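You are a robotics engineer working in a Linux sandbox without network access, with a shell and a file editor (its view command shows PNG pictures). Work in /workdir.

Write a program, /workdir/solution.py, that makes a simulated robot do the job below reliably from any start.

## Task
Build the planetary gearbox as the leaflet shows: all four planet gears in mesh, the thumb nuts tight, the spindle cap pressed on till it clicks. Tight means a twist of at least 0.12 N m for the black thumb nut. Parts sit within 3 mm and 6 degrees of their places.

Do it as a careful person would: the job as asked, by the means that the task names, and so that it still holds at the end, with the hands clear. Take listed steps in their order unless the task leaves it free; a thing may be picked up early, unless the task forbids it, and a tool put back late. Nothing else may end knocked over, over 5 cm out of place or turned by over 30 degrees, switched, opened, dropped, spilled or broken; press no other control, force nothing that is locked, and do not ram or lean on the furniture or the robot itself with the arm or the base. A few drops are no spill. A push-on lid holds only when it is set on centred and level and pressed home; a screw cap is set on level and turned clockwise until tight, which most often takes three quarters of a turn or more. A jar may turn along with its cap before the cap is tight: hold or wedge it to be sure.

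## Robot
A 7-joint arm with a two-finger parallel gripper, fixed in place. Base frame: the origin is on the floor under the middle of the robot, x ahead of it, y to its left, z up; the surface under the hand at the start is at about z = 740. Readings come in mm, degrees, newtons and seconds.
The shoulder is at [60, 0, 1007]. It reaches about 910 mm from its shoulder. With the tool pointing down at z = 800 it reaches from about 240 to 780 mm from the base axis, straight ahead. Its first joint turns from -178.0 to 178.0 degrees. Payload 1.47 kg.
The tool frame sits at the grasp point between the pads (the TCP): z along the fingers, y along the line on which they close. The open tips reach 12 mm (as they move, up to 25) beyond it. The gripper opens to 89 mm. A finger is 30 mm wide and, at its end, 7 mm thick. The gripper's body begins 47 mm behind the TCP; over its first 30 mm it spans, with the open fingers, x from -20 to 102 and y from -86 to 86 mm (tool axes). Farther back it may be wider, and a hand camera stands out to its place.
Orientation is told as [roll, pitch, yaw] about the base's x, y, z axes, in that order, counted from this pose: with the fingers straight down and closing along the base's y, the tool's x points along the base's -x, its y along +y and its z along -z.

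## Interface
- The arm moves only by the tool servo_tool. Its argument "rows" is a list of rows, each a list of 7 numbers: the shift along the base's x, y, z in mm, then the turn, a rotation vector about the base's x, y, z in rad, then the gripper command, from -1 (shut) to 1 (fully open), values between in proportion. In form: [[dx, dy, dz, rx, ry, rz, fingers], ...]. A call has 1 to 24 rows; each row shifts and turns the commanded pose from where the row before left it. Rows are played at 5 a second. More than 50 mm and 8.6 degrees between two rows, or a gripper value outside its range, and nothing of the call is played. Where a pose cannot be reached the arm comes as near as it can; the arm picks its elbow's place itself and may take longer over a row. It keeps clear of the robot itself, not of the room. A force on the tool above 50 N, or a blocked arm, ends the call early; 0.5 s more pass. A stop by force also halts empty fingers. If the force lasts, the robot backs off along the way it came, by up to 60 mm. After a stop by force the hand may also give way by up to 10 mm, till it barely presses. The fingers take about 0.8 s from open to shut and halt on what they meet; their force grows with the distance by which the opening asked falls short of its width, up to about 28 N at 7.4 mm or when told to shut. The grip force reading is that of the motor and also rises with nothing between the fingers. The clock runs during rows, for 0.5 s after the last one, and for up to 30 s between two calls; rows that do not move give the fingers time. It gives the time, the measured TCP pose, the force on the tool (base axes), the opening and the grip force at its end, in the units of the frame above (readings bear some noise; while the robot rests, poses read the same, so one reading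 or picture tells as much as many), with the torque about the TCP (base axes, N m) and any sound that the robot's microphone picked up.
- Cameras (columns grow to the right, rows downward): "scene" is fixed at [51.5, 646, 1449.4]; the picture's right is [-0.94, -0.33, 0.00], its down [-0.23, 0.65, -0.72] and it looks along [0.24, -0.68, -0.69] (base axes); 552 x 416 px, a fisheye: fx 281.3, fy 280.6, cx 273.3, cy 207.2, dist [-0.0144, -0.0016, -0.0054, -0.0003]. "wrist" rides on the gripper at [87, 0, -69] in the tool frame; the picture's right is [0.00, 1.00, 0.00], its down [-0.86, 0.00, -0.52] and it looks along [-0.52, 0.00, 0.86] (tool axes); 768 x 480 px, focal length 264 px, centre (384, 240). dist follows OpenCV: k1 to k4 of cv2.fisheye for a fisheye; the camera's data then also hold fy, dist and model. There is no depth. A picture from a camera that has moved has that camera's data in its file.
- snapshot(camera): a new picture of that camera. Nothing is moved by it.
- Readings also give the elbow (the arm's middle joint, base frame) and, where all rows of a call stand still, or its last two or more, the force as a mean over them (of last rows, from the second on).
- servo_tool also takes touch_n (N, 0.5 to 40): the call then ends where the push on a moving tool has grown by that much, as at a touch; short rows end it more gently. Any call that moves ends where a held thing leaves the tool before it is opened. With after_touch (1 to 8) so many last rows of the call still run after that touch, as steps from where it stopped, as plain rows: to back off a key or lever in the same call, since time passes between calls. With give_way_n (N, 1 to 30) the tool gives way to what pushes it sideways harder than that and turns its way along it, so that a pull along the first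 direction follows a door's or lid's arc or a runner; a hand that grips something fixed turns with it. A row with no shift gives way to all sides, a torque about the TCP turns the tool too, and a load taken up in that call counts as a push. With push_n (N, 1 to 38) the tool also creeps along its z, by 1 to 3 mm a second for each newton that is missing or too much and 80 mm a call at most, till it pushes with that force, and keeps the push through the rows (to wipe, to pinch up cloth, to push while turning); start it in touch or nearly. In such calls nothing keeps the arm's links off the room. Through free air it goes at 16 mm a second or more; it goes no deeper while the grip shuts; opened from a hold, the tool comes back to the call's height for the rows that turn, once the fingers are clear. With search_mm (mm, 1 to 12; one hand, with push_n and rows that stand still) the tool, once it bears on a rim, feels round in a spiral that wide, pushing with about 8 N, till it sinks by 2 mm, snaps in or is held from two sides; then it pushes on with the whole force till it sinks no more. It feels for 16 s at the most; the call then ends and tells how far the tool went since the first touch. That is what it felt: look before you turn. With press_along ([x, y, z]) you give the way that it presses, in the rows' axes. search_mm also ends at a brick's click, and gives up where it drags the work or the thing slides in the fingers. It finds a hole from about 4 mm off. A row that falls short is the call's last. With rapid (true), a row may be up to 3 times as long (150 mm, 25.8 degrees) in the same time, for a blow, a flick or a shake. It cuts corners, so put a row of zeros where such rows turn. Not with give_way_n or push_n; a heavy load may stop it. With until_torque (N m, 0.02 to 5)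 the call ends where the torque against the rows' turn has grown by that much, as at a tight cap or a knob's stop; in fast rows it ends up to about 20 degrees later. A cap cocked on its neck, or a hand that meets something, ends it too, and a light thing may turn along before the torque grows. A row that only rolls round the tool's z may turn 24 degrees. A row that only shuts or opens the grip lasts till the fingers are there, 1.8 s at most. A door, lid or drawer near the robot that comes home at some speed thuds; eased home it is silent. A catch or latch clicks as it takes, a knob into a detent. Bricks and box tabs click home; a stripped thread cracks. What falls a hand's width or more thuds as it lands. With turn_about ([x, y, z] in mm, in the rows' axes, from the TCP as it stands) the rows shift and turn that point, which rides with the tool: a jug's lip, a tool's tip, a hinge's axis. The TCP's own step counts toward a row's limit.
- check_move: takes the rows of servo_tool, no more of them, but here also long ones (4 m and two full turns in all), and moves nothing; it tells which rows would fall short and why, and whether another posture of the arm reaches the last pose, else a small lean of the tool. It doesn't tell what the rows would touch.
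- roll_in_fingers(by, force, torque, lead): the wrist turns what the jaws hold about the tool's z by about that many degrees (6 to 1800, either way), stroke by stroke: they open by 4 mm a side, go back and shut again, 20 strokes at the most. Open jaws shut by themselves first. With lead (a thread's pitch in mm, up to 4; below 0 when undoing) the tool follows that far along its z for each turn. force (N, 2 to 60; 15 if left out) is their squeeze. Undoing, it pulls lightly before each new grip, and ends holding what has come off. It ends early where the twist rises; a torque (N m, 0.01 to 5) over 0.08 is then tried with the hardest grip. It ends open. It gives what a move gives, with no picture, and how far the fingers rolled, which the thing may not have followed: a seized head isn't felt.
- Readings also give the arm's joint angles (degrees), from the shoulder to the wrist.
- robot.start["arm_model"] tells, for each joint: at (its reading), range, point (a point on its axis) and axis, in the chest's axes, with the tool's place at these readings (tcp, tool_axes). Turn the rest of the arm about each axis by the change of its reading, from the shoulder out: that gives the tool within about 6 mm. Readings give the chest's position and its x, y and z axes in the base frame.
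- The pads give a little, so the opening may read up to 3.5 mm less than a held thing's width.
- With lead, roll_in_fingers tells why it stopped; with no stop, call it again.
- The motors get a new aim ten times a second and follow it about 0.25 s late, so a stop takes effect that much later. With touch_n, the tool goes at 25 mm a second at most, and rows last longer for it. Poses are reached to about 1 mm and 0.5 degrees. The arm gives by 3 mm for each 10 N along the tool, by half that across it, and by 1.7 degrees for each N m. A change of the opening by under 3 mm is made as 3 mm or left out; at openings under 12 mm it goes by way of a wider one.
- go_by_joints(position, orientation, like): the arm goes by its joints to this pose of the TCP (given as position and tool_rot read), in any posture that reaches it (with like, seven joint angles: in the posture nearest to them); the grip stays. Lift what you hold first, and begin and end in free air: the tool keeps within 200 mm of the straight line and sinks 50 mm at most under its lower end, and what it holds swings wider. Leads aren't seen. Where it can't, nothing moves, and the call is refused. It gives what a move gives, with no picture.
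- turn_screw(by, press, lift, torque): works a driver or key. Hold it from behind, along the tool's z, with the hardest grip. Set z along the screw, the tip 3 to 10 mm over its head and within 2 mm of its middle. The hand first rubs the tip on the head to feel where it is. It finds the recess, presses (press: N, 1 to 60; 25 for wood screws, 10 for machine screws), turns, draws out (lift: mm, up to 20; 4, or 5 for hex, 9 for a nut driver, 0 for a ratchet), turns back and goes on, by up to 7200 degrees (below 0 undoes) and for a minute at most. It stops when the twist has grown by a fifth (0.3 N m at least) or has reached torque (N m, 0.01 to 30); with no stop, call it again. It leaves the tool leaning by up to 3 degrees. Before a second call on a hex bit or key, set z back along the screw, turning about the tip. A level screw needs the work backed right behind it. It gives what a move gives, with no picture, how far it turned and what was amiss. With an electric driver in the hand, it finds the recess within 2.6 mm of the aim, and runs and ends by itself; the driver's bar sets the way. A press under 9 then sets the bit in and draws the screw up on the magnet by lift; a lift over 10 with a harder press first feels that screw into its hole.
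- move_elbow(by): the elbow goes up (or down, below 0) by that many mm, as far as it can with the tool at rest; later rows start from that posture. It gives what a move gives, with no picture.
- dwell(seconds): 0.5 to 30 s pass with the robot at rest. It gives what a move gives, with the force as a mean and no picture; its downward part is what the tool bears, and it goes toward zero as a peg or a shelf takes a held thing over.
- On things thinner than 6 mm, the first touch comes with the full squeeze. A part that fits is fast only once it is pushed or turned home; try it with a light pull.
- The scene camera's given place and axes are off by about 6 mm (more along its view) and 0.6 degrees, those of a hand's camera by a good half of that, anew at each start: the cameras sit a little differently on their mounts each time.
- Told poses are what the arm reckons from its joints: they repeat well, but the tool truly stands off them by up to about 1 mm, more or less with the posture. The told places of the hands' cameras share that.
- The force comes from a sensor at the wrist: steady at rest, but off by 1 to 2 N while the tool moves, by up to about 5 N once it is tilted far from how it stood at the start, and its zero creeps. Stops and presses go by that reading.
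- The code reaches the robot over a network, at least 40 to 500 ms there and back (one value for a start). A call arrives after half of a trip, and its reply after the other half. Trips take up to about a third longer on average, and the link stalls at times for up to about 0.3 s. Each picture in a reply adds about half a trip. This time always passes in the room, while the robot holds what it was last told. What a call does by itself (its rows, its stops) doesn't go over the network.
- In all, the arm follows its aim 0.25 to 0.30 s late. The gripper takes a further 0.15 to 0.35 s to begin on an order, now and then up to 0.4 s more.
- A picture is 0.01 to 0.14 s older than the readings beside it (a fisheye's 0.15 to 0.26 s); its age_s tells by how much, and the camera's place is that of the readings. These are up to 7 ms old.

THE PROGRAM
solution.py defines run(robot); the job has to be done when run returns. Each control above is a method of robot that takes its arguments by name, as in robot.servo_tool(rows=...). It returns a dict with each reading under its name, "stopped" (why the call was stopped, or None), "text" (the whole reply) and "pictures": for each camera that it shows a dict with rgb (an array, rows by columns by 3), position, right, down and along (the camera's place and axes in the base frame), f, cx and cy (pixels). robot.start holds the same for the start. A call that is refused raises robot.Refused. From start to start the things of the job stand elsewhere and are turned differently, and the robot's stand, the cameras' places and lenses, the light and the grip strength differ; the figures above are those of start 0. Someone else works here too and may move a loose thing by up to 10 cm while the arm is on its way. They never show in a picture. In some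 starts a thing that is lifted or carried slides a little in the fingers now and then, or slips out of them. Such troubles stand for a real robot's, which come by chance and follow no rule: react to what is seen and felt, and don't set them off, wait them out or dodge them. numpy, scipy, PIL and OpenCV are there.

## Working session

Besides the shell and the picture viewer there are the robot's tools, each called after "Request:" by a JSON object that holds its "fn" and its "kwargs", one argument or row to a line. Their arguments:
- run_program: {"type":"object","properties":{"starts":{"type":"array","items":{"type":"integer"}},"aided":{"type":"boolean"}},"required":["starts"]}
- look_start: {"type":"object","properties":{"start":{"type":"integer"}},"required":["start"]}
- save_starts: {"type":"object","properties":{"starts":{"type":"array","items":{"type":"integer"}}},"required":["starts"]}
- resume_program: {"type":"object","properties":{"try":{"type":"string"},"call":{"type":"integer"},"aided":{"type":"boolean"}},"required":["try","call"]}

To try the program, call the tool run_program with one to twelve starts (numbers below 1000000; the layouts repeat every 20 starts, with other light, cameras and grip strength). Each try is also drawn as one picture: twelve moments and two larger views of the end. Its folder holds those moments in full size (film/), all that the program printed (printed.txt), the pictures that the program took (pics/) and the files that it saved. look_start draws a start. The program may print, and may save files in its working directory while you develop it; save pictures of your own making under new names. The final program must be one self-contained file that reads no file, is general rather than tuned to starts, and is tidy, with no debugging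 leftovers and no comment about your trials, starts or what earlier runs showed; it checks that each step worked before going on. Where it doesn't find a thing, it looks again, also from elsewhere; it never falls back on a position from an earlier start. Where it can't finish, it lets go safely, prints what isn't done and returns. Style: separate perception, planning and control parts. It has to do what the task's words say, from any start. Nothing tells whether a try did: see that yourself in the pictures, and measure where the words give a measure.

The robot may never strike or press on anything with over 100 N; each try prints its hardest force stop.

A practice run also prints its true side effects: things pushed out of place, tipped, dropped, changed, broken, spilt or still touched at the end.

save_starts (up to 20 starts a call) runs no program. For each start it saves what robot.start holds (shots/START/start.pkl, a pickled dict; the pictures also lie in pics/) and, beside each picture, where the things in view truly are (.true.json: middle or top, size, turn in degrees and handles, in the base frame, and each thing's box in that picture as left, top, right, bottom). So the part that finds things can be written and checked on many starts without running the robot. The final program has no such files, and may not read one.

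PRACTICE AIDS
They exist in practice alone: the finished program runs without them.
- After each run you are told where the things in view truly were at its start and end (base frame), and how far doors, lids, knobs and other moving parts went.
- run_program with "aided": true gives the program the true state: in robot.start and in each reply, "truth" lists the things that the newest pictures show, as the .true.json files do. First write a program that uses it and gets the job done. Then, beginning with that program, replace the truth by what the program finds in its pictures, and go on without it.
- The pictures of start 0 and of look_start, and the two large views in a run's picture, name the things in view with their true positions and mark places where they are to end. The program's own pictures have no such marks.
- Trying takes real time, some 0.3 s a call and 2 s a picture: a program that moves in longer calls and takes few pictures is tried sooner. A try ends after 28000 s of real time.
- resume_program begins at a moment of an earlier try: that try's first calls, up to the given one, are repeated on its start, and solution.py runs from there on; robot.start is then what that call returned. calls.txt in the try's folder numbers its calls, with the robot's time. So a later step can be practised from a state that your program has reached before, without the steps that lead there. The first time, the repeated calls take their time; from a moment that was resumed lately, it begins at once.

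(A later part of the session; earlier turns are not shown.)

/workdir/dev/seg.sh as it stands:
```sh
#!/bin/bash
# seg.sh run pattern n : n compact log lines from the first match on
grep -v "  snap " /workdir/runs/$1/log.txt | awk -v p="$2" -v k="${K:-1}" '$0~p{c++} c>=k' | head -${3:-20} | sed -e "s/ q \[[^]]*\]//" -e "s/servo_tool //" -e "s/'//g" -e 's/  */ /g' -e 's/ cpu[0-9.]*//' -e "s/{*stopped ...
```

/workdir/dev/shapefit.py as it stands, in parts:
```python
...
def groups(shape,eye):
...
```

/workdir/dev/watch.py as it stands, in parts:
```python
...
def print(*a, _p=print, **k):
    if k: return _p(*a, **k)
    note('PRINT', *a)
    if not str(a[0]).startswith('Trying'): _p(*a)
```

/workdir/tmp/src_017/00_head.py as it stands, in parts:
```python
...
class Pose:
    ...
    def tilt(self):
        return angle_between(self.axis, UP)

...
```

Request:
{"fn": "run_program", "kwargs": {
  "starts": [104,106,109,111,101,103,107,110,113,116,118,119],
  "aided": true
}}

```text
start 104: the program ran to its end; ended at 1428 s after 815 calls; force stops 0; side effects: none; picture: runs/023_start104/film.png
truly, at the start (base frame, mm): gearbox base middle [483.0, 216.0, 778.0], turned -63.0 degrees; thrust bearing middle [333.0, 279.0, 759.0], turned -47.0 degrees; planet carrier middle [398.0, 327.0, 761.0], turned 57.0 degrees; ring gear middle [294.0, 512.0, 768.0], turned 135.0 degrees; sun gear middle [262.0, 322.0, 770.0], turned -29.0 degrees; planet gear middle [175.0, 450.0, 756.0], turned -57.0 degrees; planet gear middle [245.0, 372.0, 760.0], turned -47.0 degrees; planet gear middle [744.0, -32.0, 760.0], turned -55.0 degrees; planet gear middle [554.0, 115.0, 760.0], turned -67.0 degrees; top bracket middle [746.0, 72.0, 753.0], turned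 -41.0 degrees; gearbox crank middle [674.0, 167.0, 765.0], turned -77.0 degrees; black thumb nut middle [600.0, 166.0, 756.0], turned -103.0 degrees; black thumb nut middle [626.0, 81.0, 756.0], turned -41.0 degrees; black thumb nut middle [640.0, -10.0, 756.0], turned -41.0 degrees; spindle cap middle [687.0, -50.0, 756.0], turned -41.0 degrees; gear board middle [325.0, 403.0, 750.0], turned -47.0 degrees
truly, at the end (base frame, mm): gearbox base middle [484.0, 216.0, 778.0], turned -63.0 degrees; planet carrier middle [484.0, 216.0, 769.0], turned 27.0 degrees; ring gear middle [484.0, 207.0, 769.0], turned 177.0 degrees; planet gear middle [463.0, 205.0, 774.0], turned -107.0 degrees; planet gear middle [505.0, 227.0, 774.0], turned -79.0 degrees; planet gear middle [473.0, 237.0, 774.0], turned 132.0 degrees; planet gear middle [494.0, 195.0, 774.0], turned -108.0 degrees; top bracket middle [473.0, 223.0, 793.0], turned 57.0 degrees; gearbox crank middle [602.0, 209.0, 751.0], turned -136.0 degrees; black thumb nut middle [481.0, 162.0, 803.0], turned 166.0 degrees; black thumb nut middle [532.0, 240.0, 803.0], turned -89.0 degrees; black thumb nut middle [439.0, 245.0, 803.0], turned -66.0 degrees; spindle cap middle [484.0, 216.0, 813.0], turned 34.0 degrees; gear board middle [325.0, 403.0, 750.0], turned -47.0 degrees; cover board middle [672.0, 71.0, 744.0], turned -41.0 degrees; gearbox leaflet middle [687.0, 467.0, 873.0], turned -56.0 degrees

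start 106: the program ran to its end; ended at 1402 s after 775 calls; force stops 0; side effects: none; picture: runs/023_start106/film.png
truly, at the start (base frame, mm): gearbox base middle [504.0, 303.0, 778.0], turned -79.0 degrees; thrust bearing middle [338.0, 359.0, 759.0], turned -41.0 degrees; planet carrier middle [434.0, 459.0, 761.0], turned -157.0 degrees; ring gear middle [320.0, 570.0, 768.0], turned -53.0 degrees; sun gear middle [291.0, 404.0, 770.0], turned -41.0 degrees; planet gear middle [195.0, 484.0, 760.0], turned -41.0 degrees; planet gear middle [235.0, 433.0, 760.0], turned 130.0 degrees; planet gear middle [564.0, 87.0, 751.0], turned 104.0 degrees; planet gear middle [631.0, 115.0, 760.0], turned 140.0 degrees; top bracket middle [768.0, 137.0, 753.0], turned -43.0 degrees; gearbox crank middle [700.0, 255.0, 765.0], turned -133.0 degrees; black thumb nut middle [587.0, 160.0, 756.0], turned -85.0 degrees; black thumb nut middle [718.0, 74.0, 756.0], turned 37.0 degrees; black thumb nut middle [660.0, 60.0, 756.0], turned -43.0 degrees; spindle cap middle [705.0, 18.0, 756.0], turned -43.0 degrees; cover board middle [695.0, 139.0, 744.0], turned -43.0 degrees
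truly, at the end (base frame, mm): gearbox base middle [504.0, 302.0, 778.0], turned -79.0 degrees; planet carrier middle [505.0, 302.0, 769.0], turned -165.0 degrees; ring gear middle [513.0, 303.0, 769.0], turned -79.0 degrees; sun gear middle [505.0, 302.0, 784.0], turned -68.0 degrees; planet gear middle [511.0, 279.0, 774.0], turned -9.0 degrees; planet gear middle [482.0, 296.0, 774.0], turned 52.0 degrees; planet gear middle [528.0, 308.0, 774.0], turned 111.0 degrees; planet gear middle [499.0, 325.0, 774.0], turned -130.0 degrees; top bracket middle [496.0, 312.0, 793.0], turned 41.0 degrees; gearbox crank middle [625.0, 292.0, 751.0], turned -82.0 degrees; black thumb nut middle [557.0, 312.0, 803.0], turned -132.0 degrees; black thumb nut middle [469.0, 342.0, 803.0], turned -7.0 degrees; black thumb nut middle [487.0, 251.0, 803.0], turned -57.0 degrees; spindle cap middle [705.0, 18.0, 756.0], turned -43.0 degrees; cover board middle [695.0, 139.0, 744.0], turned -43.0 degrees
SKIP crank a crank is nowhere to be seen
DEFEAT a crank is nowhere to be seen

start 109: the program ran to its end; ended at 1702 s after 1027 calls; force stops 0; side effects: none; picture: runs/023_start109/film.png
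truly, at the start (base frame, mm): gearbox base middle [324.0, -365.0, 778.0], turned -54.0 degrees; thrust bearing middle [323.0, -164.0, 759.0], turned -139.0 degrees; planet carrier middle [388.0, -193.0, 761.0], turned -145.0 degrees; ring gear middle [549.0, -148.0, 768.0], turned -58.0 degrees; sun gear middle [374.0, -123.0, 770.0], turned -139.0 degrees; planet gear middle [500.0, -18.0, 757.0], turned -108.0 degrees; planet gear middle [406.0, -41.0, 757.0], turned -155.0 degrees; planet gear middle [197.0, -466.0, 760.0], turned -46.0 degrees; planet gear middle [76.0, -435.0, 760.0], turned -136.0 degrees; top bracket middle [100.0, -593.0, 753.0], turned -136.0 degrees; gearbox crank middle [175.0, -528.0, 765.0], turned 33.0 degrees; black thumb nut middle [117.0, -409.0, 756.0], turned 42.0 degrees; black thumb nut middle [-3.0, -576.0, 756.0], turned -114.0 degrees; black thumb nut middle [29.0, -479.0, 756.0], turned -136.0 degrees; spindle cap middle [-15.0, -522.0, 756.0], turned -136.0 degrees; gear board middle [447.0, -163.0, 750.0], turned -139.0 degrees
truly, at the end (base frame, mm): gearbox base middle [324.0, -365.0, 778.0], turned -54.0 degrees; planet carrier middle [324.0, -365.0, 769.0], turned -145.0 degrees; ring gear middle [330.0, -360.0, 769.0], turned -53.0 degrees; planet gear middle [343.0, -351.0, 774.0], turned -95.0 degrees; planet gear middle [338.0, -385.0, 774.0], turned 143.0 degrees; planet gear middle [310.0, -345.0, 774.0], turned -7.0 degrees; planet gear middle [304.0, -379.0, 774.0], turned -158.0 degrees; top bracket middle [335.0, -357.0, 793.0], turned -54.0 degrees; gearbox crank middle [332.0, -376.0, 813.0], turned -53.0 degrees; black thumb nut middle [548.0, -164.0, 756.0], turned 111.0 degrees; black thumb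 nut middle [-3.0, -576.0, 756.0], turned -114.0 degrees; black thumb nut middle [470.0, -229.0, 756.0], turned -134.0 degrees; spindle cap middle [324.0, -365.0, 813.0], turned -92.0 degrees; gearbox leaflet middle [514.0, -503.0, 873.0], turned -122.0 degrees; gear board middle [447.0, -163.0, 750.0], turned -139.0 degrees; cover board middle [106.0, -519.0, 744.0], turned -136.0 degrees
SKIP nut the nut did not land on its stud
SKIP nut the nut did not land on its stud
SKIP nut the nut did not land on its stud

start 111: the program ran to its end; ended at 1886 s after 942 calls; force stops 0; side effects: none; picture: runs/023_start111/film.png
truly, at the start (base frame, mm): gearbox base middle [509.0, 338.0, 778.0], turned 137.0 degrees; thrust bearing middle [326.0, 356.0, 759.0], turned -50.0 degrees; planet carrier middle [364.0, 438.0, 761.0], turned 134.0 degrees; ring gear middle [323.0, 550.0, 768.0], turned -50.0 degrees; sun gear middle [285.0, 407.0, 770.0], turned -50.0 degrees; planet gear middle [190.0, 541.0, 757.0], turned 55.0 degrees; planet gear middle [240.0, 432.0, 760.0], turned 92.0 degrees; planet gear middle [546.0, 182.0, 757.0], turned 29.0 degrees; planet gear middle [588.0, 69.0, 756.0], turned 92.0 degrees; top bracket middle [764.0, 132.0, 753.0], turned -45.0 degrees; gearbox crank middle [683.0, 237.0, 765.0], turned -45.0 degrees; black thumb nut middle [630.0, 29.0, 749.0], turned 25.0 degrees; black thumb nut middle [646.0, 151.0, 756.0], turned -45.0 degrees; black thumb nut middle [741.0, 30.0, 756.0], turned 156.0 degrees; spindle cap middle [702.0, 59.0, 756.0], turned -153.0 degrees; gear board middle [325.0, 480.0, 750.0], turned -50.0 degrees
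truly, at the end (base frame, mm): gearbox base middle [509.0, 338.0, 778.0], turned 138.0 degrees; planet carrier middle [509.0, 338.0, 769.0], turned 46.0 degrees; ring gear middle [517.0, 336.0, 769.0], turned -103.0 degrees; planet gear middle [527.0, 321.0, 774.0], turned -57.0 degrees; planet gear middle [526.0, 355.0, 774.0], turned 62.0 degrees; planet gear middle [492.0, 354.0, 774.0], turned -27.0 degrees; planet gear middle [493.0, 320.0, 774.0], turned 124.0 degrees; top bracket middle [505.0, 351.0, 793.0], turned 18.0 degrees; gearbox crank middle [500.0, 347.0, 813.0], turned 137.0 degrees; black thumb nut middle [630.0, 29.0, 749.0], turned 25.0 degrees; black thumb nut middle [473.0, 298.0, 803.0], turned -95.0 degrees; black thumb nut middle [401.0, 407.0, 756.0], turned -165.0 degrees; spindle cap middle [509.0, 338.0, 813.0], turned -129.0 degrees; gear board middle [325.0, 480.0, 750.0], turned -50.0 degrees; gearbox leaflet middle [680.0, 494.0, 873.0], turned -50.0 degrees
SKIP nut the nut did not land on its stud
SKIP nut the nut slipped out of the fingers

start 101: the program ran to its end; ended at 473 s after 260 calls; force stops 0; side effects: none; picture: runs/023_start101/film.png
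truly, at the start (base frame, mm): gearbox base middle [546.0, 335.0, 778.0], turned -137.0 degrees; thrust bearing middle [390.0, 408.0, 759.0], turned -41.0 degrees; planet carrier middle [457.0, 540.0, 761.0], turned -23.0 degrees; ring gear middle [284.0, 643.0, 767.0], turned 77.0 degrees; sun gear middle [304.0, 460.0, 770.0], turned -110.0 degrees; planet gear middle [217.0, 531.0, 760.0], turned 35.0 degrees; planet gear middle [261.0, 489.0, 760.0], turned 142.0 degrees; planet gear middle [623.0, 133.0, 760.0], turned 142.0 degrees; planet gear middle [761.0, 11.0, 756.0], turned -152.0 degrees; top bracket middle [785.0, 177.0, 753.0], turned -37.0 degrees; gearbox crank middle [689.0, 270.0, 765.0], turned -37.0 degrees; black thumb nut middle [622.0, 255.0, 756.0], turned -65.0 degrees; black thumb nut middle [577.0, 217.0, 750.0], turned 102.0 degrees; black thumb nut middle [701.0, 71.0, 756.0], turned -146.0 degrees; spindle cap middle [734.0, 52.0, 756.0], turned -37.0 degrees; cover board middle [712.0, 171.0, 744.0], turned -37.0 degrees
truly, at the end (base frame, mm): gearbox base middle [549.0, 367.0, 778.0], turned -134.0 degrees; planet carrier middle [549.0, 367.0, 769.0], turned -45.0 degrees; ring gear middle [529.0, 390.0, 816.0], turned -45.0 degrees; sun gear middle [304.0, 460.0, 770.0], turned -110.0 degrees; planet gear middle [217.0, 531.0, 760.0], turned 35.0 degrees; planet gear middle [261.0, 489.0, 760.0], turned 142.0 degrees; planet gear middle [623.0, 133.0, 760.0], turned 142.0 degrees; planet gear middle [358.0, 489.0, 763.0], turned -71.0 degrees; top bracket middle [785.0, 177.0, 753.0], turned -37.0 degrees; gearbox crank middle [689.0, 270.0, 765.0], turned -37.0 degrees; black thumb nut middle [622.0, 255.0, 756.0], turned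 -65.0 degrees; black thumb nut middle [577.0, 217.0, 750.0], turned 102.0 degrees; black thumb nut middle [701.0, 71.0, 756.0], turned -146.0 degrees; spindle cap middle [734.0, 52.0, 756.0], turned -37.0 degrees; gear board middle [370.0, 530.0, 750.0], turned -41.0 degrees
SKIP ring a ring is nowhere to be seen
DEFEAT a ring is nowhere to be seen

start 103: the program ran to its end; ended at 416 s after 227 calls; force stops 0; side effects: none; picture: runs/023_start103/film.png
truly, at the start (base frame, mm): gearbox base middle [460.0, 386.0, 778.0], turned -52.0 degrees; thrust bearing middle [272.0, 435.0, 759.0], turned -45.0 degrees; planet carrier middle [350.0, 476.0, 761.0], turned 168.0 degrees; ring gear middle [206.0, 687.0, 768.0], turned 57.0 degrees; sun gear middle [204.0, 523.0, 770.0], turned 82.0 degrees; planet gear middle [117.0, 551.0, 760.0], turned 67.0 degrees; planet gear middle [155.0, 496.0, 757.0], turned -118.0 degrees; planet gear middle [441.0, 212.0, 757.0], turned -137.0 degrees; planet gear middle [666.0, 63.0, 756.0], turned 85.0 degrees; top bracket middle [688.0, 201.0, 753.0], turned -45.0 degrees; gearbox crank middle [615.0, 331.0, 765.0], turned -77.0 degrees; black thumb nut middle [532.0, 309.0, 751.0], turned -139.0 degrees; black thumb nut middle [570.0, 219.0, 756.0], turned -45.0 degrees; black thumb nut middle [577.0, 127.0, 756.0], turned -45.0 degrees; spindle cap middle [612.0, 157.0, 756.0], turned 152.0 degrees; cover board middle [615.0, 205.0, 744.0], turned -45.0 degrees
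truly, at the end (base frame, mm): gearbox base middle [460.0, 386.0, 778.0], turned -52.0 degrees; planet carrier middle [461.0, 386.0, 769.0], turned 128.0 degrees; ring gear middle [443.0, 505.0, 763.0], turned -85.0 degrees; sun gear middle [204.0, 523.0, 770.0], turned 82.0 degrees; planet gear middle [117.0, 551.0, 760.0], turned 67.0 degrees; planet gear middle [155.0, 496.0, 757.0], turned -118.0 degrees; planet gear middle [441.0, 212.0, 757.0], turned -137.0 degrees; planet gear middle [666.0, 63.0, 756.0], turned 85.0 degrees; top bracket middle [688.0, 201.0, 753.0], turned -45.0 degrees; gearbox crank middle [615.0, 331.0, 765.0], turned -77.0 degrees; black thumb nut middle [532.0, 309.0, 751.0], turned -139.0 degrees; black thumb nut middle [570.0, 219.0, 756.0], turned -45.0 degrees; black thumb nut middle [172.0, 578.0, 761.0], turned -59.0 degrees; spindle cap middle [612.0, 157.0, 756.0], turned 152.0 degrees; gear board middle [261.0, 559.0, 750.0], turned -45.0 degrees; cover board middle [615.0, 205.0, 744.0], turned -45.0 degrees
SKIP ring a ring is nowhere to be seen
DEFEAT a ring is nowhere to be seen

start 107: the program ran to its end; ended at 1323 s after 783 calls; force stops 18, the hardest at 153 N; side effects: gb planet1 on the floor; gb planet2 on the floor; gb planet3 on the floor; gb crank on the floor; gb nut0 is still touched; picture: runs/023_start107/film.png
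truly, at the start (base frame, mm): gearbox base middle [406.0, -99.0, 778.0], turned 84.0 degrees; thrust bearing middle [342.0, 50.0, 759.0], turned -86.0 degrees; planet carrier middle [483.0, 24.0, 760.0], turned 76.0 degrees; ring gear middle [519.0, 262.0, 766.0], turned -162.0 degrees; sun gear middle [320.0, 104.0, 770.0], turned -67.0 degrees; planet gear middle [347.0, 280.0, 757.0], turned 82.0 degrees; planet gear middle [313.0, 159.0, 760.0], turned -116.0 degrees; planet gear middle [298.0, -224.0, 752.0], turned 96.0 degrees; planet gear middle [355.0, -276.0, 760.0], turned 151.0 degrees; top bracket middle [489.0, -381.0, 753.0], turned -90.0 degrees; gearbox crank middle [485.0, -257.0, 765.0], turned 121.0 degrees; black thumb nut middle [414.0, -209.0, 756.0], turned -127.0 degrees; black thumb nut middle [323.0, -420.0, 751.0], turned -41.0 degrees; black thumb nut middle [362.0, -365.0, 756.0], turned 85.0 degrees; spindle cap middle [391.0, -422.0, 756.0], turned -27.0 degrees; gearbox leaflet middle [710.0, -83.0, 873.0], turned -87.0 degrees
truly, at the end (base frame, mm): gearbox base middle [390.0, -296.0, 785.0], turned -179.0 degrees; planet carrier middle [390.0, -296.0, 776.0], turned 106.0 degrees; ring gear middle [397.0, -291.0, 777.0], turned -59.0 degrees; sun gear middle [390.0, -295.0, 792.0], turned -33.0 degrees; planet gear middle [396.0, -319.0, 783.0], turned 169.0 degrees; planet gear middle [-901.0, -886.0, 13.0], turned 147.0 degrees; top bracket middle [377.0, -287.0, 812.0], turned 65.0 degrees; gearbox crank middle [-295.0, -947.0, 11.0], turned -19.0 degrees; black thumb nut middle [401.0, -264.0, 1063.0], turned -65.0 degrees; black thumb nut middle [436.0, -267.0, 809.0], turned 122.0 degrees; black thumb nut middle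 [391.0, -350.0, 814.0], turned -178.0 degrees; spindle cap middle [365.0, -500.0, 756.0], turned -24.0 degrees; cover board middle [408.0, -406.0, 744.0], turned -88.0 degrees; gearbox leaflet middle [710.0, -83.0, 873.0], turned -87.0 degrees
SKIP nut the robot refused a move (it found no way there; nothing moved)
SKIP crank the robot refused a move (it found no way there; nothing moved)
DEFEAT the robot refused a move (it found no way there; nothing moved)
The arm could not withdraw: the robot refused a move (it found no way there; nothing moved).

start 110: the program ran to its end; ended at 3162 s after 1696 calls; force stops 0; side effects: none; picture: runs/023_start110/film.png
truly, at the start (base frame, mm): gearbox base middle [549.0, 305.0, 778.0], turned -38.0 degrees; thrust bearing middle [327.0, 384.0, 759.0], turned -48.0 degrees; planet carrier middle [448.0, 448.0, 760.0], turned -65.0 degrees; ring gear middle [293.0, 629.0, 768.0], turned 102.0 degrees; sun gear middle [331.0, 306.0, 761.0], turned 80.0 degrees; planet gear middle [193.0, 504.0, 760.0], turned -4.0 degrees; planet gear middle [213.0, 557.0, 760.0], turned 58.0 degrees; planet gear middle [612.0, 134.0, 760.0], turned -175.0 degrees; planet gear middle [558.0, 62.0, 752.0], turned -52.0 degrees; top bracket middle [759.0, 130.0, 753.0], turned -45.0 degrees; gearbox crank middle [652.0, 200.0, 765.0], turned -111.0 degrees; black thumb nut middle [580.0, 189.0, 756.0], turned -147.0 degrees; black thumb nut middle [709.0, -33.0, 749.0], turned -156.0 degrees; black thumb nut middle [648.0, 57.0, 756.0], turned -45.0 degrees; cover board middle [686.0, 134.0, 744.0], turned -45.0 degrees; gearbox leaflet middle [755.0, 441.0, 873.0], turned -42.0 degrees
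truly, at the end (base frame, mm): gearbox base middle [554.0, 284.0, 778.0], turned -40.0 degrees; planet carrier middle [553.0, 284.0, 769.0], turned 45.0 degrees; ring gear middle [545.0, 286.0, 769.0], turned 80.0 degrees; sun gear middle [554.0, 284.0, 785.0], turned 60.0 degrees; planet gear middle [557.0, 311.0, 782.0], turned -148.0 degrees; planet gear middle [536.0, 267.0, 775.0], turned 42.0 degrees; planet gear middle [536.0, 301.0, 774.0], turned 132.0 degrees; top bracket middle [563.0, 294.0, 798.0], turned -41.0 degrees; gearbox crank middle [156.0, 564.0, 750.0], turned 10.0 degrees; black thumb nut middle [589.0, 325.0, 805.0], turned -178.0 degrees; black thumb nut middle [715.0, -37.0, 749.0], turned -160.0 degrees; black thumb nut middle [389.0, 467.0, 756.0], turned 158.0 degrees; spindle cap middle [303.0, 456.0, 756.0], turned -8.0 degrees; gear board middle [323.0, 508.0, 750.0], turned -48.0 degrees
SKIP planet the hand cannot get at the planet
SKIP nut the nut did not land on its stud
SKIP nut the nut did not land on its stud
SKIP crank the crank slipped out of the fingers
DEFEAT the crank slipped out of the fingers

start 113: the program ran to its end; ended at 1358 s after 784 calls; force stops 0; side effects: none; picture: runs/023_start113/film.png
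truly, at the start (base frame, mm): gearbox base middle [503.0, 229.0, 778.0], turned -34.0 degrees; thrust bearing middle [291.0, 252.0, 759.0], turned -47.0 degrees; planet carrier middle [362.0, 289.0, 761.0], turned 178.0 degrees; ring gear middle [304.0, 534.0, 766.0], turned -21.0 degrees; sun gear middle [248.0, 301.0, 770.0], turned -47.0 degrees; planet gear middle [115.0, 401.0, 757.0], turned 88.0 degrees; planet gear middle [203.0, 346.0, 760.0], turned -47.0 degrees; planet gear middle [561.0, -21.0, 760.0], turned -131.0 degrees; planet gear middle [725.0, -124.0, 756.0], turned 87.0 degrees; top bracket middle [735.0, 12.0, 753.0], turned -41.0 degrees; gearbox crank middle [631.0, 40.0, 765.0], turned -142.0 degrees; black thumb nut middle [556.0, 65.0, 756.0], turned -123.0 degrees; black thumb nut middle [588.0, 156.0, 747.0], turned -12.0 degrees; black thumb nut middle [669.0, -58.0, 756.0], turned 17.0 degrees; gear board middle [284.0, 376.0, 750.0], turned -47.0 degrees
truly, at the end (base frame, mm): gearbox base middle [504.0, 228.0, 778.0], turned -34.0 degrees; planet carrier middle [504.0, 228.0, 769.0], turned 145.0 degrees; ring gear middle [508.0, 236.0, 769.0], turned -34.0 degrees; planet gear middle [490.0, 209.0, 774.0], turned 72.0 degrees; planet gear middle [484.0, 242.0, 774.0], turned -138.0 degrees; planet gear middle [517.0, 249.0, 774.0], turned -45.0 degrees; planet gear middle [449.0, 259.0, 764.0], turned -117.0 degrees; top bracket middle [512.0, 240.0, 793.0], turned -34.0 degrees; gearbox crank middle [514.0, 221.0, 813.0], turned -35.0 degrees; black thumb nut middle [534.0, 273.0, 803.0], turned 179.0 degrees; black thumb nut middle [532.0, 228.0, 781.0], turned 109.0 degrees; black thumb nut middle [450.0, 232.0,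 803.0], turned -25.0 degrees; spindle cap middle [504.0, 228.0, 813.0], turned -46.0 degrees; gearbox leaflet middle [685.0, 358.0, 873.0], turned -49.0 degrees; gear board middle [284.0, 376.0, 750.0], turned -47.0 degrees; cover board middle [661.0, 11.0, 744.0], turned -41.0 degrees
SKIP planet the hand cannot get at the planet
SKIP nut a nut is nowhere to be seen

start 116: the program ran to its end; ended at 421 s after 234 calls; force stops 0; side effects: none; picture: runs/023_start116/film.png
truly, at the start (base frame, mm): gearbox base middle [523.0, 373.0, 778.0], turned 130.0 degrees; thrust bearing middle [311.0, 395.0, 759.0], turned -46.0 degrees; planet carrier middle [368.0, 481.0, 761.0], turned 147.0 degrees; ring gear middle [321.0, 677.0, 765.0], turned -42.0 degrees; sun gear middle [268.0, 443.0, 770.0], turned -46.0 degrees; planet gear middle [132.0, 548.0, 751.0], turned 114.0 degrees; planet gear middle [264.0, 595.0, 760.0], turned 20.0 degrees; planet gear middle [533.0, 136.0, 760.0], turned 62.0 degrees; planet gear middle [634.0, 139.0, 760.0], turned 155.0 degrees; top bracket middle [724.0, 165.0, 753.0], turned -45.0 degrees; gearbox crank middle [651.0, 225.0, 765.0], turned 62.0 degrees; black thumb nut middle [655.0, 34.0, 756.0], turned -18.0 degrees; black thumb nut middle [607.0, 297.0, 756.0], turned 4.0 degrees; black thumb nut middle [612.0, 92.0, 756.0], turned -45.0 degrees; spindle cap middle [692.0, 80.0, 756.0], turned 61.0 degrees
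truly, at the end (base frame, mm): gearbox base middle [523.0, 373.0, 778.0], turned 130.0 degrees; planet carrier middle [523.0, 373.0, 769.0], turned 40.0 degrees; ring gear middle [389.0, 742.0, 759.0], turned -43.0 degrees; sun gear middle [268.0, 443.0, 770.0], turned -46.0 degrees; planet gear middle [212.0, 539.0, 763.0], turned -38.0 degrees; planet gear middle [264.0, 595.0, 760.0], turned 20.0 degrees; planet gear middle [533.0, 136.0, 760.0], turned 62.0 degrees; planet gear middle [634.0, 139.0, 760.0], turned 155.0 degrees; top bracket middle [724.0, 165.0, 753.0], turned -45.0 degrees; gearbox crank middle [651.0, 225.0, 765.0], turned 62.0 degrees; black thumb nut middle [655.0, 34.0, 756.0], turned -18.0 degrees; black thumb nut middle [607.0, 297.0, 756.0], turned 4.0 degrees; black thumb nut middle [612.0, 92.0, 756.0], turned -45.0 degrees; spindle cap middle [692.0, 80.0, 756.0], turned 61.0 degrees; gear board middle [303.0, 519.0, 750.0], turned -46.0 degrees
SKIP ring the hand cannot get at the ring
DEFEAT the hand cannot get at the ring

start 118: the program ran to its end; ended at 2112 s after 1055 calls; force stops 0; side effects: none; picture: runs/023_start118/film.png
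truly, at the start (base frame, mm): gearbox base middle [493.0, 295.0, 778.0], turned -5.0 degrees; thrust bearing middle [303.0, 327.0, 759.0], turned -47.0 degrees; planet carrier middle [337.0, 467.0, 761.0], turned -65.0 degrees; ring gear middle [263.0, 571.0, 768.0], turned 101.0 degrees; sun gear middle [273.0, 369.0, 770.0], turned 36.0 degrees; planet gear middle [126.0, 476.0, 757.0], turned 98.0 degrees; planet gear middle [215.0, 420.0, 760.0], turned -47.0 degrees; planet gear middle [514.0, 111.0, 760.0], turned 161.0 degrees; planet gear middle [549.0, 46.0, 760.0], turned 77.0 degrees; top bracket middle [724.0, 95.0, 753.0], turned -45.0 degrees; gearbox crank middle [654.0, 207.0, 765.0], turned 118.0 degrees; black thumb nut middle [588.0, 178.0, 756.0], turned 23.0 degrees; black thumb nut middle [584.0, 85.0, 756.0], turned 97.0 degrees; black thumb nut middle [612.0, 21.0, 756.0], turned -45.0 degrees; spindle cap middle [665.0, 11.0, 756.0], turned -45.0 degrees; cover board middle [651.0, 99.0, 744.0], turned -45.0 degrees
truly, at the end (base frame, mm): gearbox base middle [494.0, 294.0, 778.0], turned -5.0 degrees; planet carrier middle [494.0, 294.0, 769.0], turned 176.0 degrees; ring gear middle [486.0, 291.0, 769.0], turned 115.0 degrees; sun gear middle [494.0, 294.0, 784.0], turned -5.0 degrees; planet gear middle [470.0, 296.0, 774.0], turned 160.0 degrees; planet gear middle [495.0, 318.0, 774.0], turned -20.0 degrees; planet gear middle [492.0, 270.0, 774.0], turned -139.0 degrees; planet gear middle [518.0, 292.0, 774.0], turned 41.0 degrees; top bracket middle [495.0, 307.0, 793.0], turned -5.0 degrees; gearbox crank middle [506.0, 293.0, 813.0], turned -5.0 degrees; black thumb nut middle [513.0, 313.0, 787.0], turned 175.0 degrees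; black thumb nut middle [498.0, 348.0, 803.0], turned 46.0 degrees; black thumb nut middle [445.0, 271.0, 803.0], turned 1.0 degrees; spindle cap middle [510.0, 256.0, 785.0], turned -35.0 degrees; cover board middle [651.0, 99.0, 744.0], turned -45.0 degrees
SKIP nut the hand cannot get at the nut
SKIP cap the hand cannot get at the cap

start 119: the program ran to its end; ended at 382 s after 187 calls; force stops 0; side effects: none; picture: runs/023_start119/film.png
truly, at the start (base frame, mm): gearbox base middle [575.0, 328.0, 778.0], turned -153.0 degrees; thrust bearing middle [368.0, 342.0, 759.0], turned -47.0 degrees; planet carrier middle [373.0, 451.0, 761.0], turned 60.0 degrees; ring gear middle [326.0, 596.0, 768.0], turned -65.0 degrees; sun gear middle [322.0, 361.0, 770.0], turned -24.0 degrees; planet gear middle [239.0, 481.0, 760.0], turned -47.0 degrees; planet gear middle [245.0, 401.0, 753.0], turned 126.0 degrees; planet gear middle [579.0, 103.0, 760.0], turned 35.0 degrees; planet gear middle [636.0, 87.0, 760.0], turned 82.0 degrees; top bracket middle [794.0, 95.0, 753.0], turned -45.0 degrees; gearbox crank middle [757.0, 200.0, 765.0], turned 173.0 degrees; black thumb nut middle [757.0, 24.0, 756.0], turned 142.0 degrees; black thumb nut middle [701.0, 38.0, 756.0], turned -29.0 degrees; gear board middle [362.0, 466.0, 750.0], turned -47.0 degrees
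truly, at the end (base frame, mm): gearbox base middle [575.0, 328.0, 778.0], turned -153.0 degrees; thrust bearing middle [575.0, 328.0, 753.0], turned -38.0 degrees; planet carrier middle [534.0, 343.0, 773.0], turned 155.0 degrees; ring gear middle [326.0, 596.0, 768.0], turned -65.0 degrees; sun gear middle [322.0, 361.0, 770.0], turned -24.0 degrees; planet gear middle [239.0, 481.0, 760.0], turned -47.0 degrees; planet gear middle [245.0, 401.0, 753.0], turned 126.0 degrees; planet gear middle [579.0, 103.0, 760.0], turned 35.0 degrees; planet gear middle [636.0, 87.0, 760.0], turned 82.0 degrees; top bracket middle [794.0, 95.0, 753.0], turned -45.0 degrees; gearbox crank middle [757.0, 200.0, 765.0], turned 173.0 degrees; black thumb nut middle [757.0, 24.0, 756.0], turned 142.0 degrees; black thumb nut middle [696.0, 81.0, 756.0], turned -29.0 degrees; spindle cap middle [718.0, -3.0, 756.0], turned -77.0 degrees; gear board middle [362.0, 466.0, 750.0], turned -47.0 degrees
SKIP carrier a carrier is nowhere to be seen
DEFEAT a carrier is nowhere to be seen
```

```bash
cd /workdir; cat > dev/sum.py <<'E'
import re,sys,glob
for d in sorted(glob.glob(f'/workdir/runs/{sys.argv[1]}_*')):
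    out=[]
    for line in open(d+'/log.txt'):
        m=re.match(r'\[(\d+)s #(\d+)\] (==|!!|>>) (\w+) (.*)',line)
        if not m: continue
        t,n,_,k,r=m.groups()
        if k=='choose': out.append('|'+r[1:4]+('' if 'True)' in r else '*'))
        if k=='lower': out.append(str(round(float(r.split()[1]))))
        if k=='SETBACK' and 'let go' not in r: out.append('!'+'_'.join(w[:4] for w in r.split()[2:5])+'#'+n)
        if k=='set_down' : out.append('down')
        if k=='DROP': out.append('DROP('+' '.join(r.split()[1:])+')#'+n)
        if k=='OVERTURNED': out.append('OVER:'+r.split()[0][1:]+re.search(r'tilt(\d+)',r)[1])
        if k=='find' and _=='==' and out and re.match(r'DROP|down|!',out[-1]):
            q=re.search(r'p\[([^\]]*)\] yaw\S+ tilt(\d+)\S* s(\S+)>',r); out.append(f'<z{float(q[1].split()[2]):.0f}t{q[2]}>')
    s=' '.join(out).replace(' |','|')
    s=re.sub(r'\|(\w{3}) -?[012](?=\|)',r'|\1',s)
    print(d.split('start')[1],t+'s',s[:int(sys.argv[2]) if len(sys.argv)>2 else 900])
E
python dev/sum.py 023 1000
```

```text
101 465s down <z763t90> down <z764t90> down <z763t90> OVER:planet90|bea DROP(r43 z826)#141 <z751t0>|bea|car|rin DROP(r2 z824)#186
103 375s down <z762t89> down <z746t0> down <z762t90> OVER:nut90|bea|car|rin DROP(r30 z831)#171
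104 1422s down <z759t97> down <z749t0> down !slip_out_of#123 <z758t91>|bea|car|rin|sun|pla DROP(r29 z825)#197 <z754t88>|pla|pla DROP(r9 z825)#231 <z750t0>|pla|pla|pla* down <z749t0>|pla|bra|nut DROP(r75 z811)#324 <z736t1>|nut -4 !did_not_land#342 down <z748t52>|nut 5|nut 5|nut* down <z742t0>|nut -4 !did_not_land#517 down <z744t8>|nut !slip_out_of#537 <z768t57>|nut !is_no_long#610 <z740t0>|nut 4|cra DROP(r59 z822)#697 <z750t0>|cra 8 1|cap* down <z750t0>|cap DROP(r61 z819)#752 <z755t179>|cap* down <z758t91>|cap* down <z750t0>|cap 2
106 1348s down <z761t90> down <z747t36> down <z742t0> OVER:nut0|bea|car|rin|sun|pla|pla 16 0|pla DROP(r33 z826)#230 <z778t0>|pla* down <z750t0>|pla !did_not_get#261 <z750t0>|pla|pla DROP(r87 z812)#291 <z740t0>|pla|bra DROP(r1 z831)#322 <z758t28>|bra|nut 5|nut -4 !did_not_land#421 down <z748t51>|nut 6|nut* down <z748t51>|nut* down <z747t47>|nut* down <z747t48>|nut* down <z749t52> !coul_not_be#568|nut* down <z748t54>|nut* down <z744t14>|nut DROP(r37 z816)#612 <z741t17>|nut 5|cra DROP(r103 z819)#720
107 1323s down <z762t90> down <z744t0> OVER:nut0|bea DROP(r100 z758)#122 <z741t0>|bea* down <z750t0>|bea !did_not_get#153 <z749t0>|bea|car|rin DROP(r83 z832)#198 <z751t0>|rin|sun DROP(r16 z825)#229 <z776t64>|sun* down <z750t0>|sun|pla|pla 15 12 12 14 15 14 13 14 13 !coul_not_be#314 down <z750t0>|pla|pla DROP(r43 z824)#352 <z765t89>|pla* down <z750t0>|pla|pla* down <z750t0>|pla 17 -1|bra|nut 1 !did_not_land#457 down <z748t51>|nut 5|nut DROP(r159 z759)#546 <z749t0>|nut 5|nut* down <z746t0>|nut 3 !came_off_its#655 <z747t46>|nut !refu_a_move#692 down !refu_a_move#697 down !refu_a_move#702 down !refu_a_move#707 down !refu_a_move#712 down !refu_a_move#717 down !refu_a_move#722 down !refu_a_move#727 down !refu_a_move#732 down !refu_a_move#737 down !refu_a_move#742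 down !refu_a_move#747 down !refu_a_move#752 down !refu_a_move#757 down !refu_a_move#762 down !refu_a_move#767
109 1696s down <z761t90> down <z743t0> OVER:nut0|bea DROP(r57 z788)#135 <z749t0>|bea|car|rin|sun|pla DROP(r78 z812)#209 <z740t0>|pla|pla|pla|pla|bra DROP(r90 z821)#286 <z748t7>|bra 5 5 -2|nut DROP(r55 z810)#321 <z744t0>|nut -5 !did_not_land#344 down <z742t0>|nut -4 !did_not_land#368 down <z743t0>|nut !did_not_get#387 <z743t0>|nut -4 !did_not_land#405 down <z743t0>|nut -4 !did_not_land#429 down <z743t0>|nut -4 !did_not_land#453 down <z743t0>|nut -5 !did_not_land#477 down <z743t0>|nut DROP(r67 z811)#499 <z744t0>|nut -4 !did_not_land#518 down <z743t0>|nut -4 !did_not_land#542 down <z743t0>|nut -4 !did_not_land#566 down <z743t0>|nut -5 !did_not_land#590 down <z742t0>|nut -5 !did_not_land#614 down <z742t0>|nut -4 !did_not_land#638 down <z743t0>|nut -5 !did_not_land#661 down <z743t0>|nut -4 !did_not_land#685 down <z742t0>|nut -5 !did_not_land#709 down <z763t177>|nut -4 !did_not_land#733 down <z743t0>|nut -4 !did_not_land#755 down <z743t0>|nut -5 !did_not_land#778 down <z743t0>|nut -4 !did_not_land#800
110 3156s down <z758t89> down <z764t179> OVER:cap179|bea DROP(r96 z800)#124 <z740t0>|bea|car !slip_out_of#154 <z746t11>|car|rin DROP(r49 z838)#187 <z747t7>|rin|sun|pla|pla DROP(r36 z825)#250 <z753t89>|pla|pla* down <z749t0>|pla DROP(r11 z825)#299 <z783t73>|pla* down <z749t0>|pla 0 !cann_get_at#341 <z780t77> !cann_get_at#347 <z781t76> !cann_get_at#353 <z780t77> !cann_get_at#359 <z781t76> !cann_get_at#365 <z781t77> !cann_get_at#371 <z781t77> !cann_get_at#377 <z780t77> !cann_get_at#383|bra !slip_out_of#391 <z749t0>|bra 12 2|nut 5|nut DROP(r67 z810)#498 <z749t0>|nut 11 !did_not_land#516 down <z749t0>|nut 11 !did_not_land#540 down <z749t0>|nut 11 !did_not_land#562 down <z749t0>|nut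 11 !did_not_land#584 down <z749t0>|nut 11 !did_not_land#606 down <z749t0>|nut 11 !did_not_land#628 down <z749t0>|nut 11 !did_not_land#650 down <z749t0>|nut 11 !did_not_land#673 down <z749t0>|nut 11 !did_not_land#697 down !slip_out_of#699 <z749t0>|nut 11 !did_not_land#717 down <z749t0>|nut 11 !did_not_land#739 down <z749t0>
111 1880s down <z762t91> down <z744t0> OVER:nut0|bea DROP(r52 z824)#125 <z750t0>|bea|car|rin DROP(r117 z822)#172 <z750t0>|rin 50 0|sun DROP(r88 z797)#206 <z753t74>|sun* down <z749t0>|sun|pla|pla|pla|pla|bra 16 16 0|nut 0 !did_not_land#337 down <z746t33>|nut 5|nut !coul_not_be#424 down !slip_out_of#427 <z743t0>|nut -1 !did_not_land#449 down <z743t0>|nut -5 !did_not_land#477 down <z743t0>|nut -4 !did_not_land#499 down <z743t0>|nut -4 !did_not_land#521 down <z742t0>|nut -4 !did_not_land#544 down <z743t0>|nut -4 !did_not_land#568 down <z743t0>|nut DROP(r49 z810)#590 <z794t14>|nut 4 !came_off_its#681 <z735t0>|nut down <z743t0>|nut -4 !did_not_land#743 down <z743t0>|nut -4 !did_not_land#766 down <z742t0>|nut -5 !did_not_land#790 down <z743t0>|nut -4 !did_not_land#817 down <z742t0>|nut -4 !did_not_land#841 down !slip_out_of#843 <z745t32>|cra|cap DROP(r64 z810)#879 <z754t178>|cap* down <z758t91>|cap* down <z750t0>|cap 1
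113 1353s down <z764t179> OVER:cap179|bea DROP(r14 z824)#108 <z750t0>|bea|car|rin 50 -1|sun !is_no_long#163 <z749t0>|sun DROP(r39 z826)#179 <z756t101>|sun* down <z749t0>|sun|pla DROP(r89 z784)#229 <z740t0>|pla|pla|pla|pla* down !slip_out_of#289 <z754t90>|pla* down !slip_out_of#304 <z754t90>|pla* down <z749t0>|pla DROP(r37 z824)#339 <z764t90> !cann_get_at#346 <z763t90> !cann_get_at#352 <z763t90> !cann_get_at#358 <z763t89> !cann_get_at#364 <z764t90> !cann_get_at#370|bra|nut DROP(r34 z817)#395|nut 6|nut 5|cra 7 5 5 6 5 -2|cap* down <z758t92>|cap* down <z749t0>|cap 1
116 412s down <z762t90> down <z762t89> down <z763t90> OVER:planet90|bea|car DROP(r30 z826)#168 <z750t0>|car -1 !cann_get_at#189 <z739t0> !cann_get_at#195 <z739t0> !cann_get_at#201 <z740t0> !cann_get_at#207 <z740t0> !cann_get_at#213 <z740t0> !cann_get_at#219 <z740t0> !cann_get_at#225 <z740t0> !cann_get_at#231
118 2095s OVER:planet152|bea|car DROP(r85 z798)#104 <z750t1>|car|rin|sun !did_not_get#147 <z749t0>|sun|pla|pla DROP(r71 z811)#191 <z740t0>|pla|pla !slip_out_of#224 <z749t0>|pla|pla* !did_not_get#252 <z759t151>|pla* down <z762t90>|pla* down <z749t0>|pla|bra|nut DROP(r41 z823)#336 <z784t48>|nut 5|nut DROP(r55 z810)#497 <z749t0>|nut 5 !cann_get_at#579 <z784t0> !cann_get_at#665 <z776t85>|nut* !did_not_get#716 <z782t62>|nut !is_no_long#804 <z734t0> !cann_get_at#848 <z734t0> !cann_get_at#894 <z734t0> !cann_get_at#944 <z733t0> !cann_get_at#980|cra 8 1|cap DROP(r27 z838)#1009 <z778t0> !cann_get_at#1016 <z778t0> !cann_get_at#1022 <z778t0> !cann_get_at#1028 <z778t0> !cann_get_at#1034 <z778t0> !cann_get_at#1040 <z777t0> !cann_get_at#1046 <z778t0> !cann_get_at#1052
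119 330s !did_not_get#86 <z750t0>|bea|car DROP(r1 z826)#117
```

```bash
cd /workdir; W=215 dev/seg.sh 023_start107 "#65[45]\]" 62
```

```text
[1118s #654] {n: 2,d: [0.0,0.0,0.0]} -> [437.8,-56.6,835.2] [1.0,0.3,-43.4] F [0.41,-0.12,0.04] T [0.01,0.06,0.01] w 32.7 0.0 {stops so far: 1,the hardest at 153 N} 
[1119s #655] {n: 4,d: [0.0,0.0,40.0]} -> [438.6,-56.4,874.9] [1.0,0.3,-43.4] F [0.3,-0.2,0.1] T [0.04,0.04,0.02] w 32.7 0.0 {stops so far: 1,the hardest at 153 N} 
[1119s #655] !! SETBACK the nut came off its stud
[1119s #655] PRINT Trying again: the nut came off its stud.
[1119s #655] >> find (nut,[437.2 -56.86 801.85])
[1124s #656] {n: 22,d: [-24.7,3.7,55.1]} -> [414.4,-52.8,930.9] [1.2,0.2,171.7] F [0.29,-0.01,0.16] T [-0.02,0.04,0.01] w 88.8 0.1 {stops so far: 1,the hardest at 153 N} 
[1126s #658] {n: 5,d: [27.7,-68.8,-80.8]} -> [441.7,-120.8,850.1] [-0.2,-0.1,154.4] F [1.03,-0.55,-0.17] T [0.03,0.06,0.02] w 88.8 0.0 {stops so far: 1,the hardest at 153 N} 
[1128s #660] {n: 5,d: [-46.8,-99.7,0.1]} -> [394.7,-220.8,850.4] [-0.2,0.0,154.4] F [0.28,-0.64,0.14] T [0.02,0.05,0.0] w 88.8 0.0 {stops so far: 1,the hardest at 153 N} 
[1128s #661] == inspect (nut,[ 441.2 -181.86]) -> None
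[1131s #662] {n: 5,d: [-50.1,87.9,-0.3]} -> [344.9,-133.2,850.4] [-0.2,0.1,144.9] F [0.01,0.12,0.2] T [0.05,0.01,0.02] w 88.8 0.0 {stops so far: 1,the hardest at 153 N} 
[1133s #664] {n: 5,d: [-63.9,-89.8,-0.5]} -> [280.4,-222.6,849.3] [0.2,0.1,144.7] F [0.24,-0.38,0.05] T [0.0,0.08,0.03] w 88.8 0.0 {stops so far: 1,the hardest at 153 N} 
[1133s #665] == inspect (nut,[ 333.2 -192.36]) -> None
[1137s #666] {n: 6,d: [134.9,27.7,80.7]} -> [416.0,-194.8,929.8] [0.0,0.0,151.2] F [0.91,-0.25,0.53] T [0.03,0.05,0.0] w 88.8 0.1 {stops so far: 1,the hardest at 153 N} 
[1138s #668] {n: 5,d: [75.8,-22.4,-80.1]} -> [491.8,-217.2,850.3] [-0.1,-0.1,159.9] F [1.04,-0.83,-0.39] T [0.0,0.05,0.0] w 88.8 0.1 {stops so far: 1,the hardest at 153 N} 
[1140s #670] {n: 5,d: [38.1,102.8,-0.5]} -> [529.7,-114.7,849.5] [-0.1,0.0,159.9] F [0.53,-0.03,0.06] T [0.04,0.05,0.01] w 88.8 0.2 {stops so far: 1,the hardest at 153 N} 
[1140s #671] == inspect (nut,[ 534.2 -174.36]) -> <nut p[ 536.96 -166.91 746.85] yaw-6.3 tilt46.1 s0.69>
[1140s #671] == find -> <nut p[ 536.96 -166.91 746.85] yaw-6.3 tilt46.1 s0.69>
[1140s #671] == choose (nut) -> (<nut p[ 536.96 -166.91 746.85] yaw-6.3 tilt46.1 s0.69>,<grip w24 c0.8 lean0 p[ 0. 5. 32.6]>,True)
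[1148s #672] {n: 24,d: [-2.4,-114.7,-35.0]} -> [528.3,-228.9,814.3] [1.9,46.4,-95.8] F [0.2,-0.4,0.3] T [0.03,-0.02,0.02] w 33.3 0.0 {stops so far: 1,the hardest at 153 N} 
[1149s #673] {n: 2,d: [0.0,0.0,0.0]} -> [528.3,-229.0,814.4] [1.9,46.3,-95.8] F [0.17,-0.29,0.34] T [0.01,-0.02,0.03] w 33.3 0.1 {stops so far: 1,the hardest at 153 N} 
[1149s #674] == seen nut [-0.4 -0.7 -0.4] [ 0.9 -0.1 0. ] s0.75
[1151s #675] {n: 3,d: [2.7,23.1,-25.2]} -> [530.9,-206.7,788.9] [2.5,46.9,-95.2] F [0.1,-0.2,0.2] T [0.01,-0.05,0.01] w 33.3 0.1 {stops so far: 1,the hardest at 153 N} 
[1152s #676] {touch_n: 5,n: 6,d: [2.7,18.1,-17.0]} -> [533.4,-188.5,772.7] [2.5,46.9,-95.2] F [-0.1,-0.4,0.4] T [0.03,-0.03,-0.02] w 33.3 0.0 {stops so far: 1,the hardest at 153 N} 
[1154s #677] {n: 2,d: [0.0,0.0,0.0]} -> [533.5,-188.6,772.6] [2.5,46.9,-95.2] F [-0.05,-0.36,0.39] T [0.0,-0.03,-0.01] w 24.3 27.6 {stops so far: 1,the hardest at 153 N} 
[1155s #678] {n: 2,d: [0.0,0.0,18.4]} -> [533.0,-188.6,790.4] [2.5,46.9,-95.2] F [0.3,-0.2,-0.1] T [0.03,0.0,0.02] w 24.3 28.5 {stops so far: 1,the hardest at 153 N} 
[1155s #679] == check_held -> True p[-4.4 -0. 33.2] axis[-0. 0.] yaw90.0 s0.65
[1161s #680] {n: 24,d: [-98.5,134.8,53.5]} -> [435.0,-53.8,844.2] [0.0,-0.2,-50.8] F [0.35,-0.28,0.07] T [0.02,0.07,0.0] w 24.3 28.2 {stops so far: 1,the hardest at 153 N} 
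[1161s #681] == check_held -> True p[-4.4 -0. 33.2] axis[0.4 0.1] yaw90.0 s0.62
[1161s #681] == check_built -> False [(base,[405.3,-101.0],84.2,0.74),(carrier,[405.4,-100.7],6.7,0.57),(sun,[405.5,-100.3],-2.8,0.65)]
[1161s #681] >> find (base,[ 405.28 -101.04 778. ])
[1166s #682] {n: 24,d: [-53.8,-40.4,66.4]} -> [380.7,-92.6,910.4] [0.0,0.0,163.9] F [0.6,-0.3,-0.1] T [0.03,0.08,0.02] w 24.3 27.6 {stops so far: 1,the hardest at 153 N} 
[1168s #683] {n: 3,d: [0.0,0.0,19.5]} -> [380.8,-93.1,929.8] [0.0,0.0,163.9] F [0.19,-0.2,0.13] T [-0.01,0.05,0.0] w 24.3 28.1 {stops so far: 1,the hardest at 153 N} 
[1172s #685] {n: 15,d: [19.9,-88.7,-79.9]} -> [400.5,-182.5,849.9] [0.0,0.2,143.7] F [0.46,-0.31,0.15] T [0.02,0.04,0.01] w 24.3 27.6 {stops so far: 1,the hardest at 153 N} 
[1176s #687] {n: 17,d: [-64.9,-88.2,-0.0]} -> [335.7,-270.5,849.9] [0.2,-0.1,143.5] F [0.04,0.09,0.24] T [0.01,0.02,0.0] w 24.3 27.7 {stops so far: 1,the hardest at 153 N} 
[1176s #688] == inspect (base,[ 388.28 -241.04]) -> None
[1182s #689] {n: 24,d: [-81.7,135.3,-58.1]} -> [365.7,-246.9,808.6] [1.6,1.1,149.7] F [-0.4,1.0,7.3] T [-0.09,0.07,0.0] w 24.3 28.0 {stops so far: 2,the hardest at 153 N,stopped in row 8: the force on the tool passe
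[1183s #690] {n: 3,d: [0.0,0.0,0.0]} -> [365.7,-246.9,808.6] [1.6,1.1,149.7] F [-0.26,0.73,7.14] T [-0.08,0.08,-0.01] w 24.3 27.8 {stops so far: 2,the hardest at 153 N} 
[1185s #691] {n: 6,d: [0.0,0.0,80.0]} -> [364.6,-247.1,886.0] [1.5,0.8,149.7] F [0.5,-0.2,-0.1] T [0.04,0.04,0.0] w 24.3 28.1 {stops so far: 2,the hardest at 153 N} 
[1187s #692] {n: 6,d: [28.8,-23.3,191.4]} -> [394.2,-270.3,1078.2] [1.5,0.9,149.7] F [0.4,-0.1,0.1] T [0.0,0.05,-0.01] w 24.3 28.1 {stops so far: 2,the hardest at 153 N} 
[1187s #692] !! SETBACK the robot refused a move (it found no way there; nothing moved)
[1187s #692] PRINT Trying again: the robot refused a move (it found no way there; nothing moved).
[1188s #693] {n: 2,d: [0.0,0.0,5.0]} -> [394.2,-270.4,1082.5] [1.4,0.9,149.7] F [0.3,-0.2,0.0] T [0.01,0.03,0.01] w 24.3 27.5 {stops so far: 2,the hardest at 153 N} 
[1188s #693] >> set_down ()
[1191s #694] {n: 24,d: [35.0,-54.0,-293.5]} -> [395.4,-273.5,850.9] [0.3,2.5,149.8] F [0.6,-1.5,5.6] T [0.01,-0.02,0.0] w 24.3 28.1 {stops so far: 3,the hardest at 153 N,stopped in row 14: the force on the tool pass
[1193s #695] {n: 3,d: [0.0,0.0,0.0]} -> [395.3,-274.0,852.1] [0.4,3.0,149.8] F [-0.68,-1.01,3.92] T [0.01,-0.03,-0.02] w 24.3 27.9 {stops so far: 3,the hardest at 153 N} 
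[1194s #696] {n: 6,d: [0.0,0.0,80.0]} -> [395.0,-272.8,931.0] [0.4,2.9,149.8] F [0.3,-0.2,0.0] T [0.03,0.03,0.0] w 24.3 27.9 {stops so far: 3,the hardest at 153 N} 
[1196s #697] {n: 5,d: [-2.2,1.8,149.1]} -> [393.2,-270.5,1080.6] [0.4,2.9,149.8] F [0.2,0.0,-0.1] T [-0.01,0.0,0.01] w 24.3 28.4 {stops so far: 3,the hardest at 153 N} 
[1196s #697] !! SETBACK the robot refused a move (it found no way there; nothing moved)
[1196s #697] PRINT Trying again: the robot refused a move (it found no way there; nothing moved).
[1197s #698] {n: 2,d: [0.0,0.0,5.0]} -> [393.0,-271.8,1085.5] [0.4,2.9,149.8] F [0.6,-0.2,-0.2] T [0.03,0.08,0.01] w 24.3 27.7 {stops so far: 3,the hardest at 153 N} 
[1197s #698] >> set_down ()
[1201s #699] {n: 24,d: [35.6,-53.2,-293.4]} -> [393.8,-271.3,847.3] [-1.3,4.2,150.0] F [-1.5,1.1,2.2] T [-0.04,-0.14,0.01] w 24.3 28.2 {stops so far: 4,the hardest at 153 N,stopped in row 14: the force on the tool p
[1202s #700] {n: 3,d: [0.0,0.0,0.0]} -> [395.2,-269.9,851.4] [-0.9,4.2,150.2] F [0.05,-0.33,0.92] T [0.02,0.03,0.01] w 24.3 28.4 {stops so far: 4,the hardest at 153 N} 
[1204s #701] {n: 6,d: [0.0,0.0,80.0]} -> [395.5,-270.3,931.2] [-0.9,4.2,150.2] F [0.2,-0.1,-0.3] T [0.0,0.03,0.01] w 24.3 28.4 {stops so far: 4,the hardest at 153 N} 
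[1205s #702] {n: 5,d: [-0.2,0.1,152.7]} -> [395.2,-270.2,1084.4] [-0.9,4.2,150.2] F [0.3,-0.2,0.0] T [0.02,0.04,0.0] w 24.3 28.2 {stops so far: 4,the hardest at 153 N} 
[1205s #702] !! SETBACK the robot refused a move (it found no way there; nothing moved)
[1205s #702] PRINT Trying again: the robot refused a move (it found no way there; nothing moved).
[1206s #703] {n: 2,d: [0.0,0.0,5.0]} -> [395.0,-270.0,1088.3] [-0.9,4.2,150.2] F [0.7,-0.2,-0.3] T [0.02,0.09,0.01] w 24.3 27.3 {stops so far: 4,the hardest at 153 N} 
[1206s #703] >> set_down ()
[1210s #704] {n: 24,d: [35.4,-53.5,-293.4]} -> [396.7,-270.7,849.5] [-2.1,6.0,150.4] F [-1.2,-0.9,6.5] T [0.08,-0.02,0.02] w 24.3 27.8 {stops so far: 5,the hardest at 153 N,stopped in row 15: the force on the tool p
[1211s #705] {n: 3,d: [0.0,0.0,0.0]} -> [396.0,-271.0,850.3] [-2.1,6.0,150.3] F [-0.06,-0.95,4.64] T [0.04,-0.01,0.0] w 24.3 28.5 {stops so far: 5,the hardest at 153 N} 
[1213s #706] {n: 6,d: [0.0,0.0,80.0]} -> [396.0,-270.4,928.5] [-2.0,5.8,150.4] F [0.4,-0.1,0.0] T [0.0,0.03,0.0] w 24.3 27.6 {stops so far: 5,the hardest at 153 N} awk: warning: escape sequence `\]' treated as plain `]'
```

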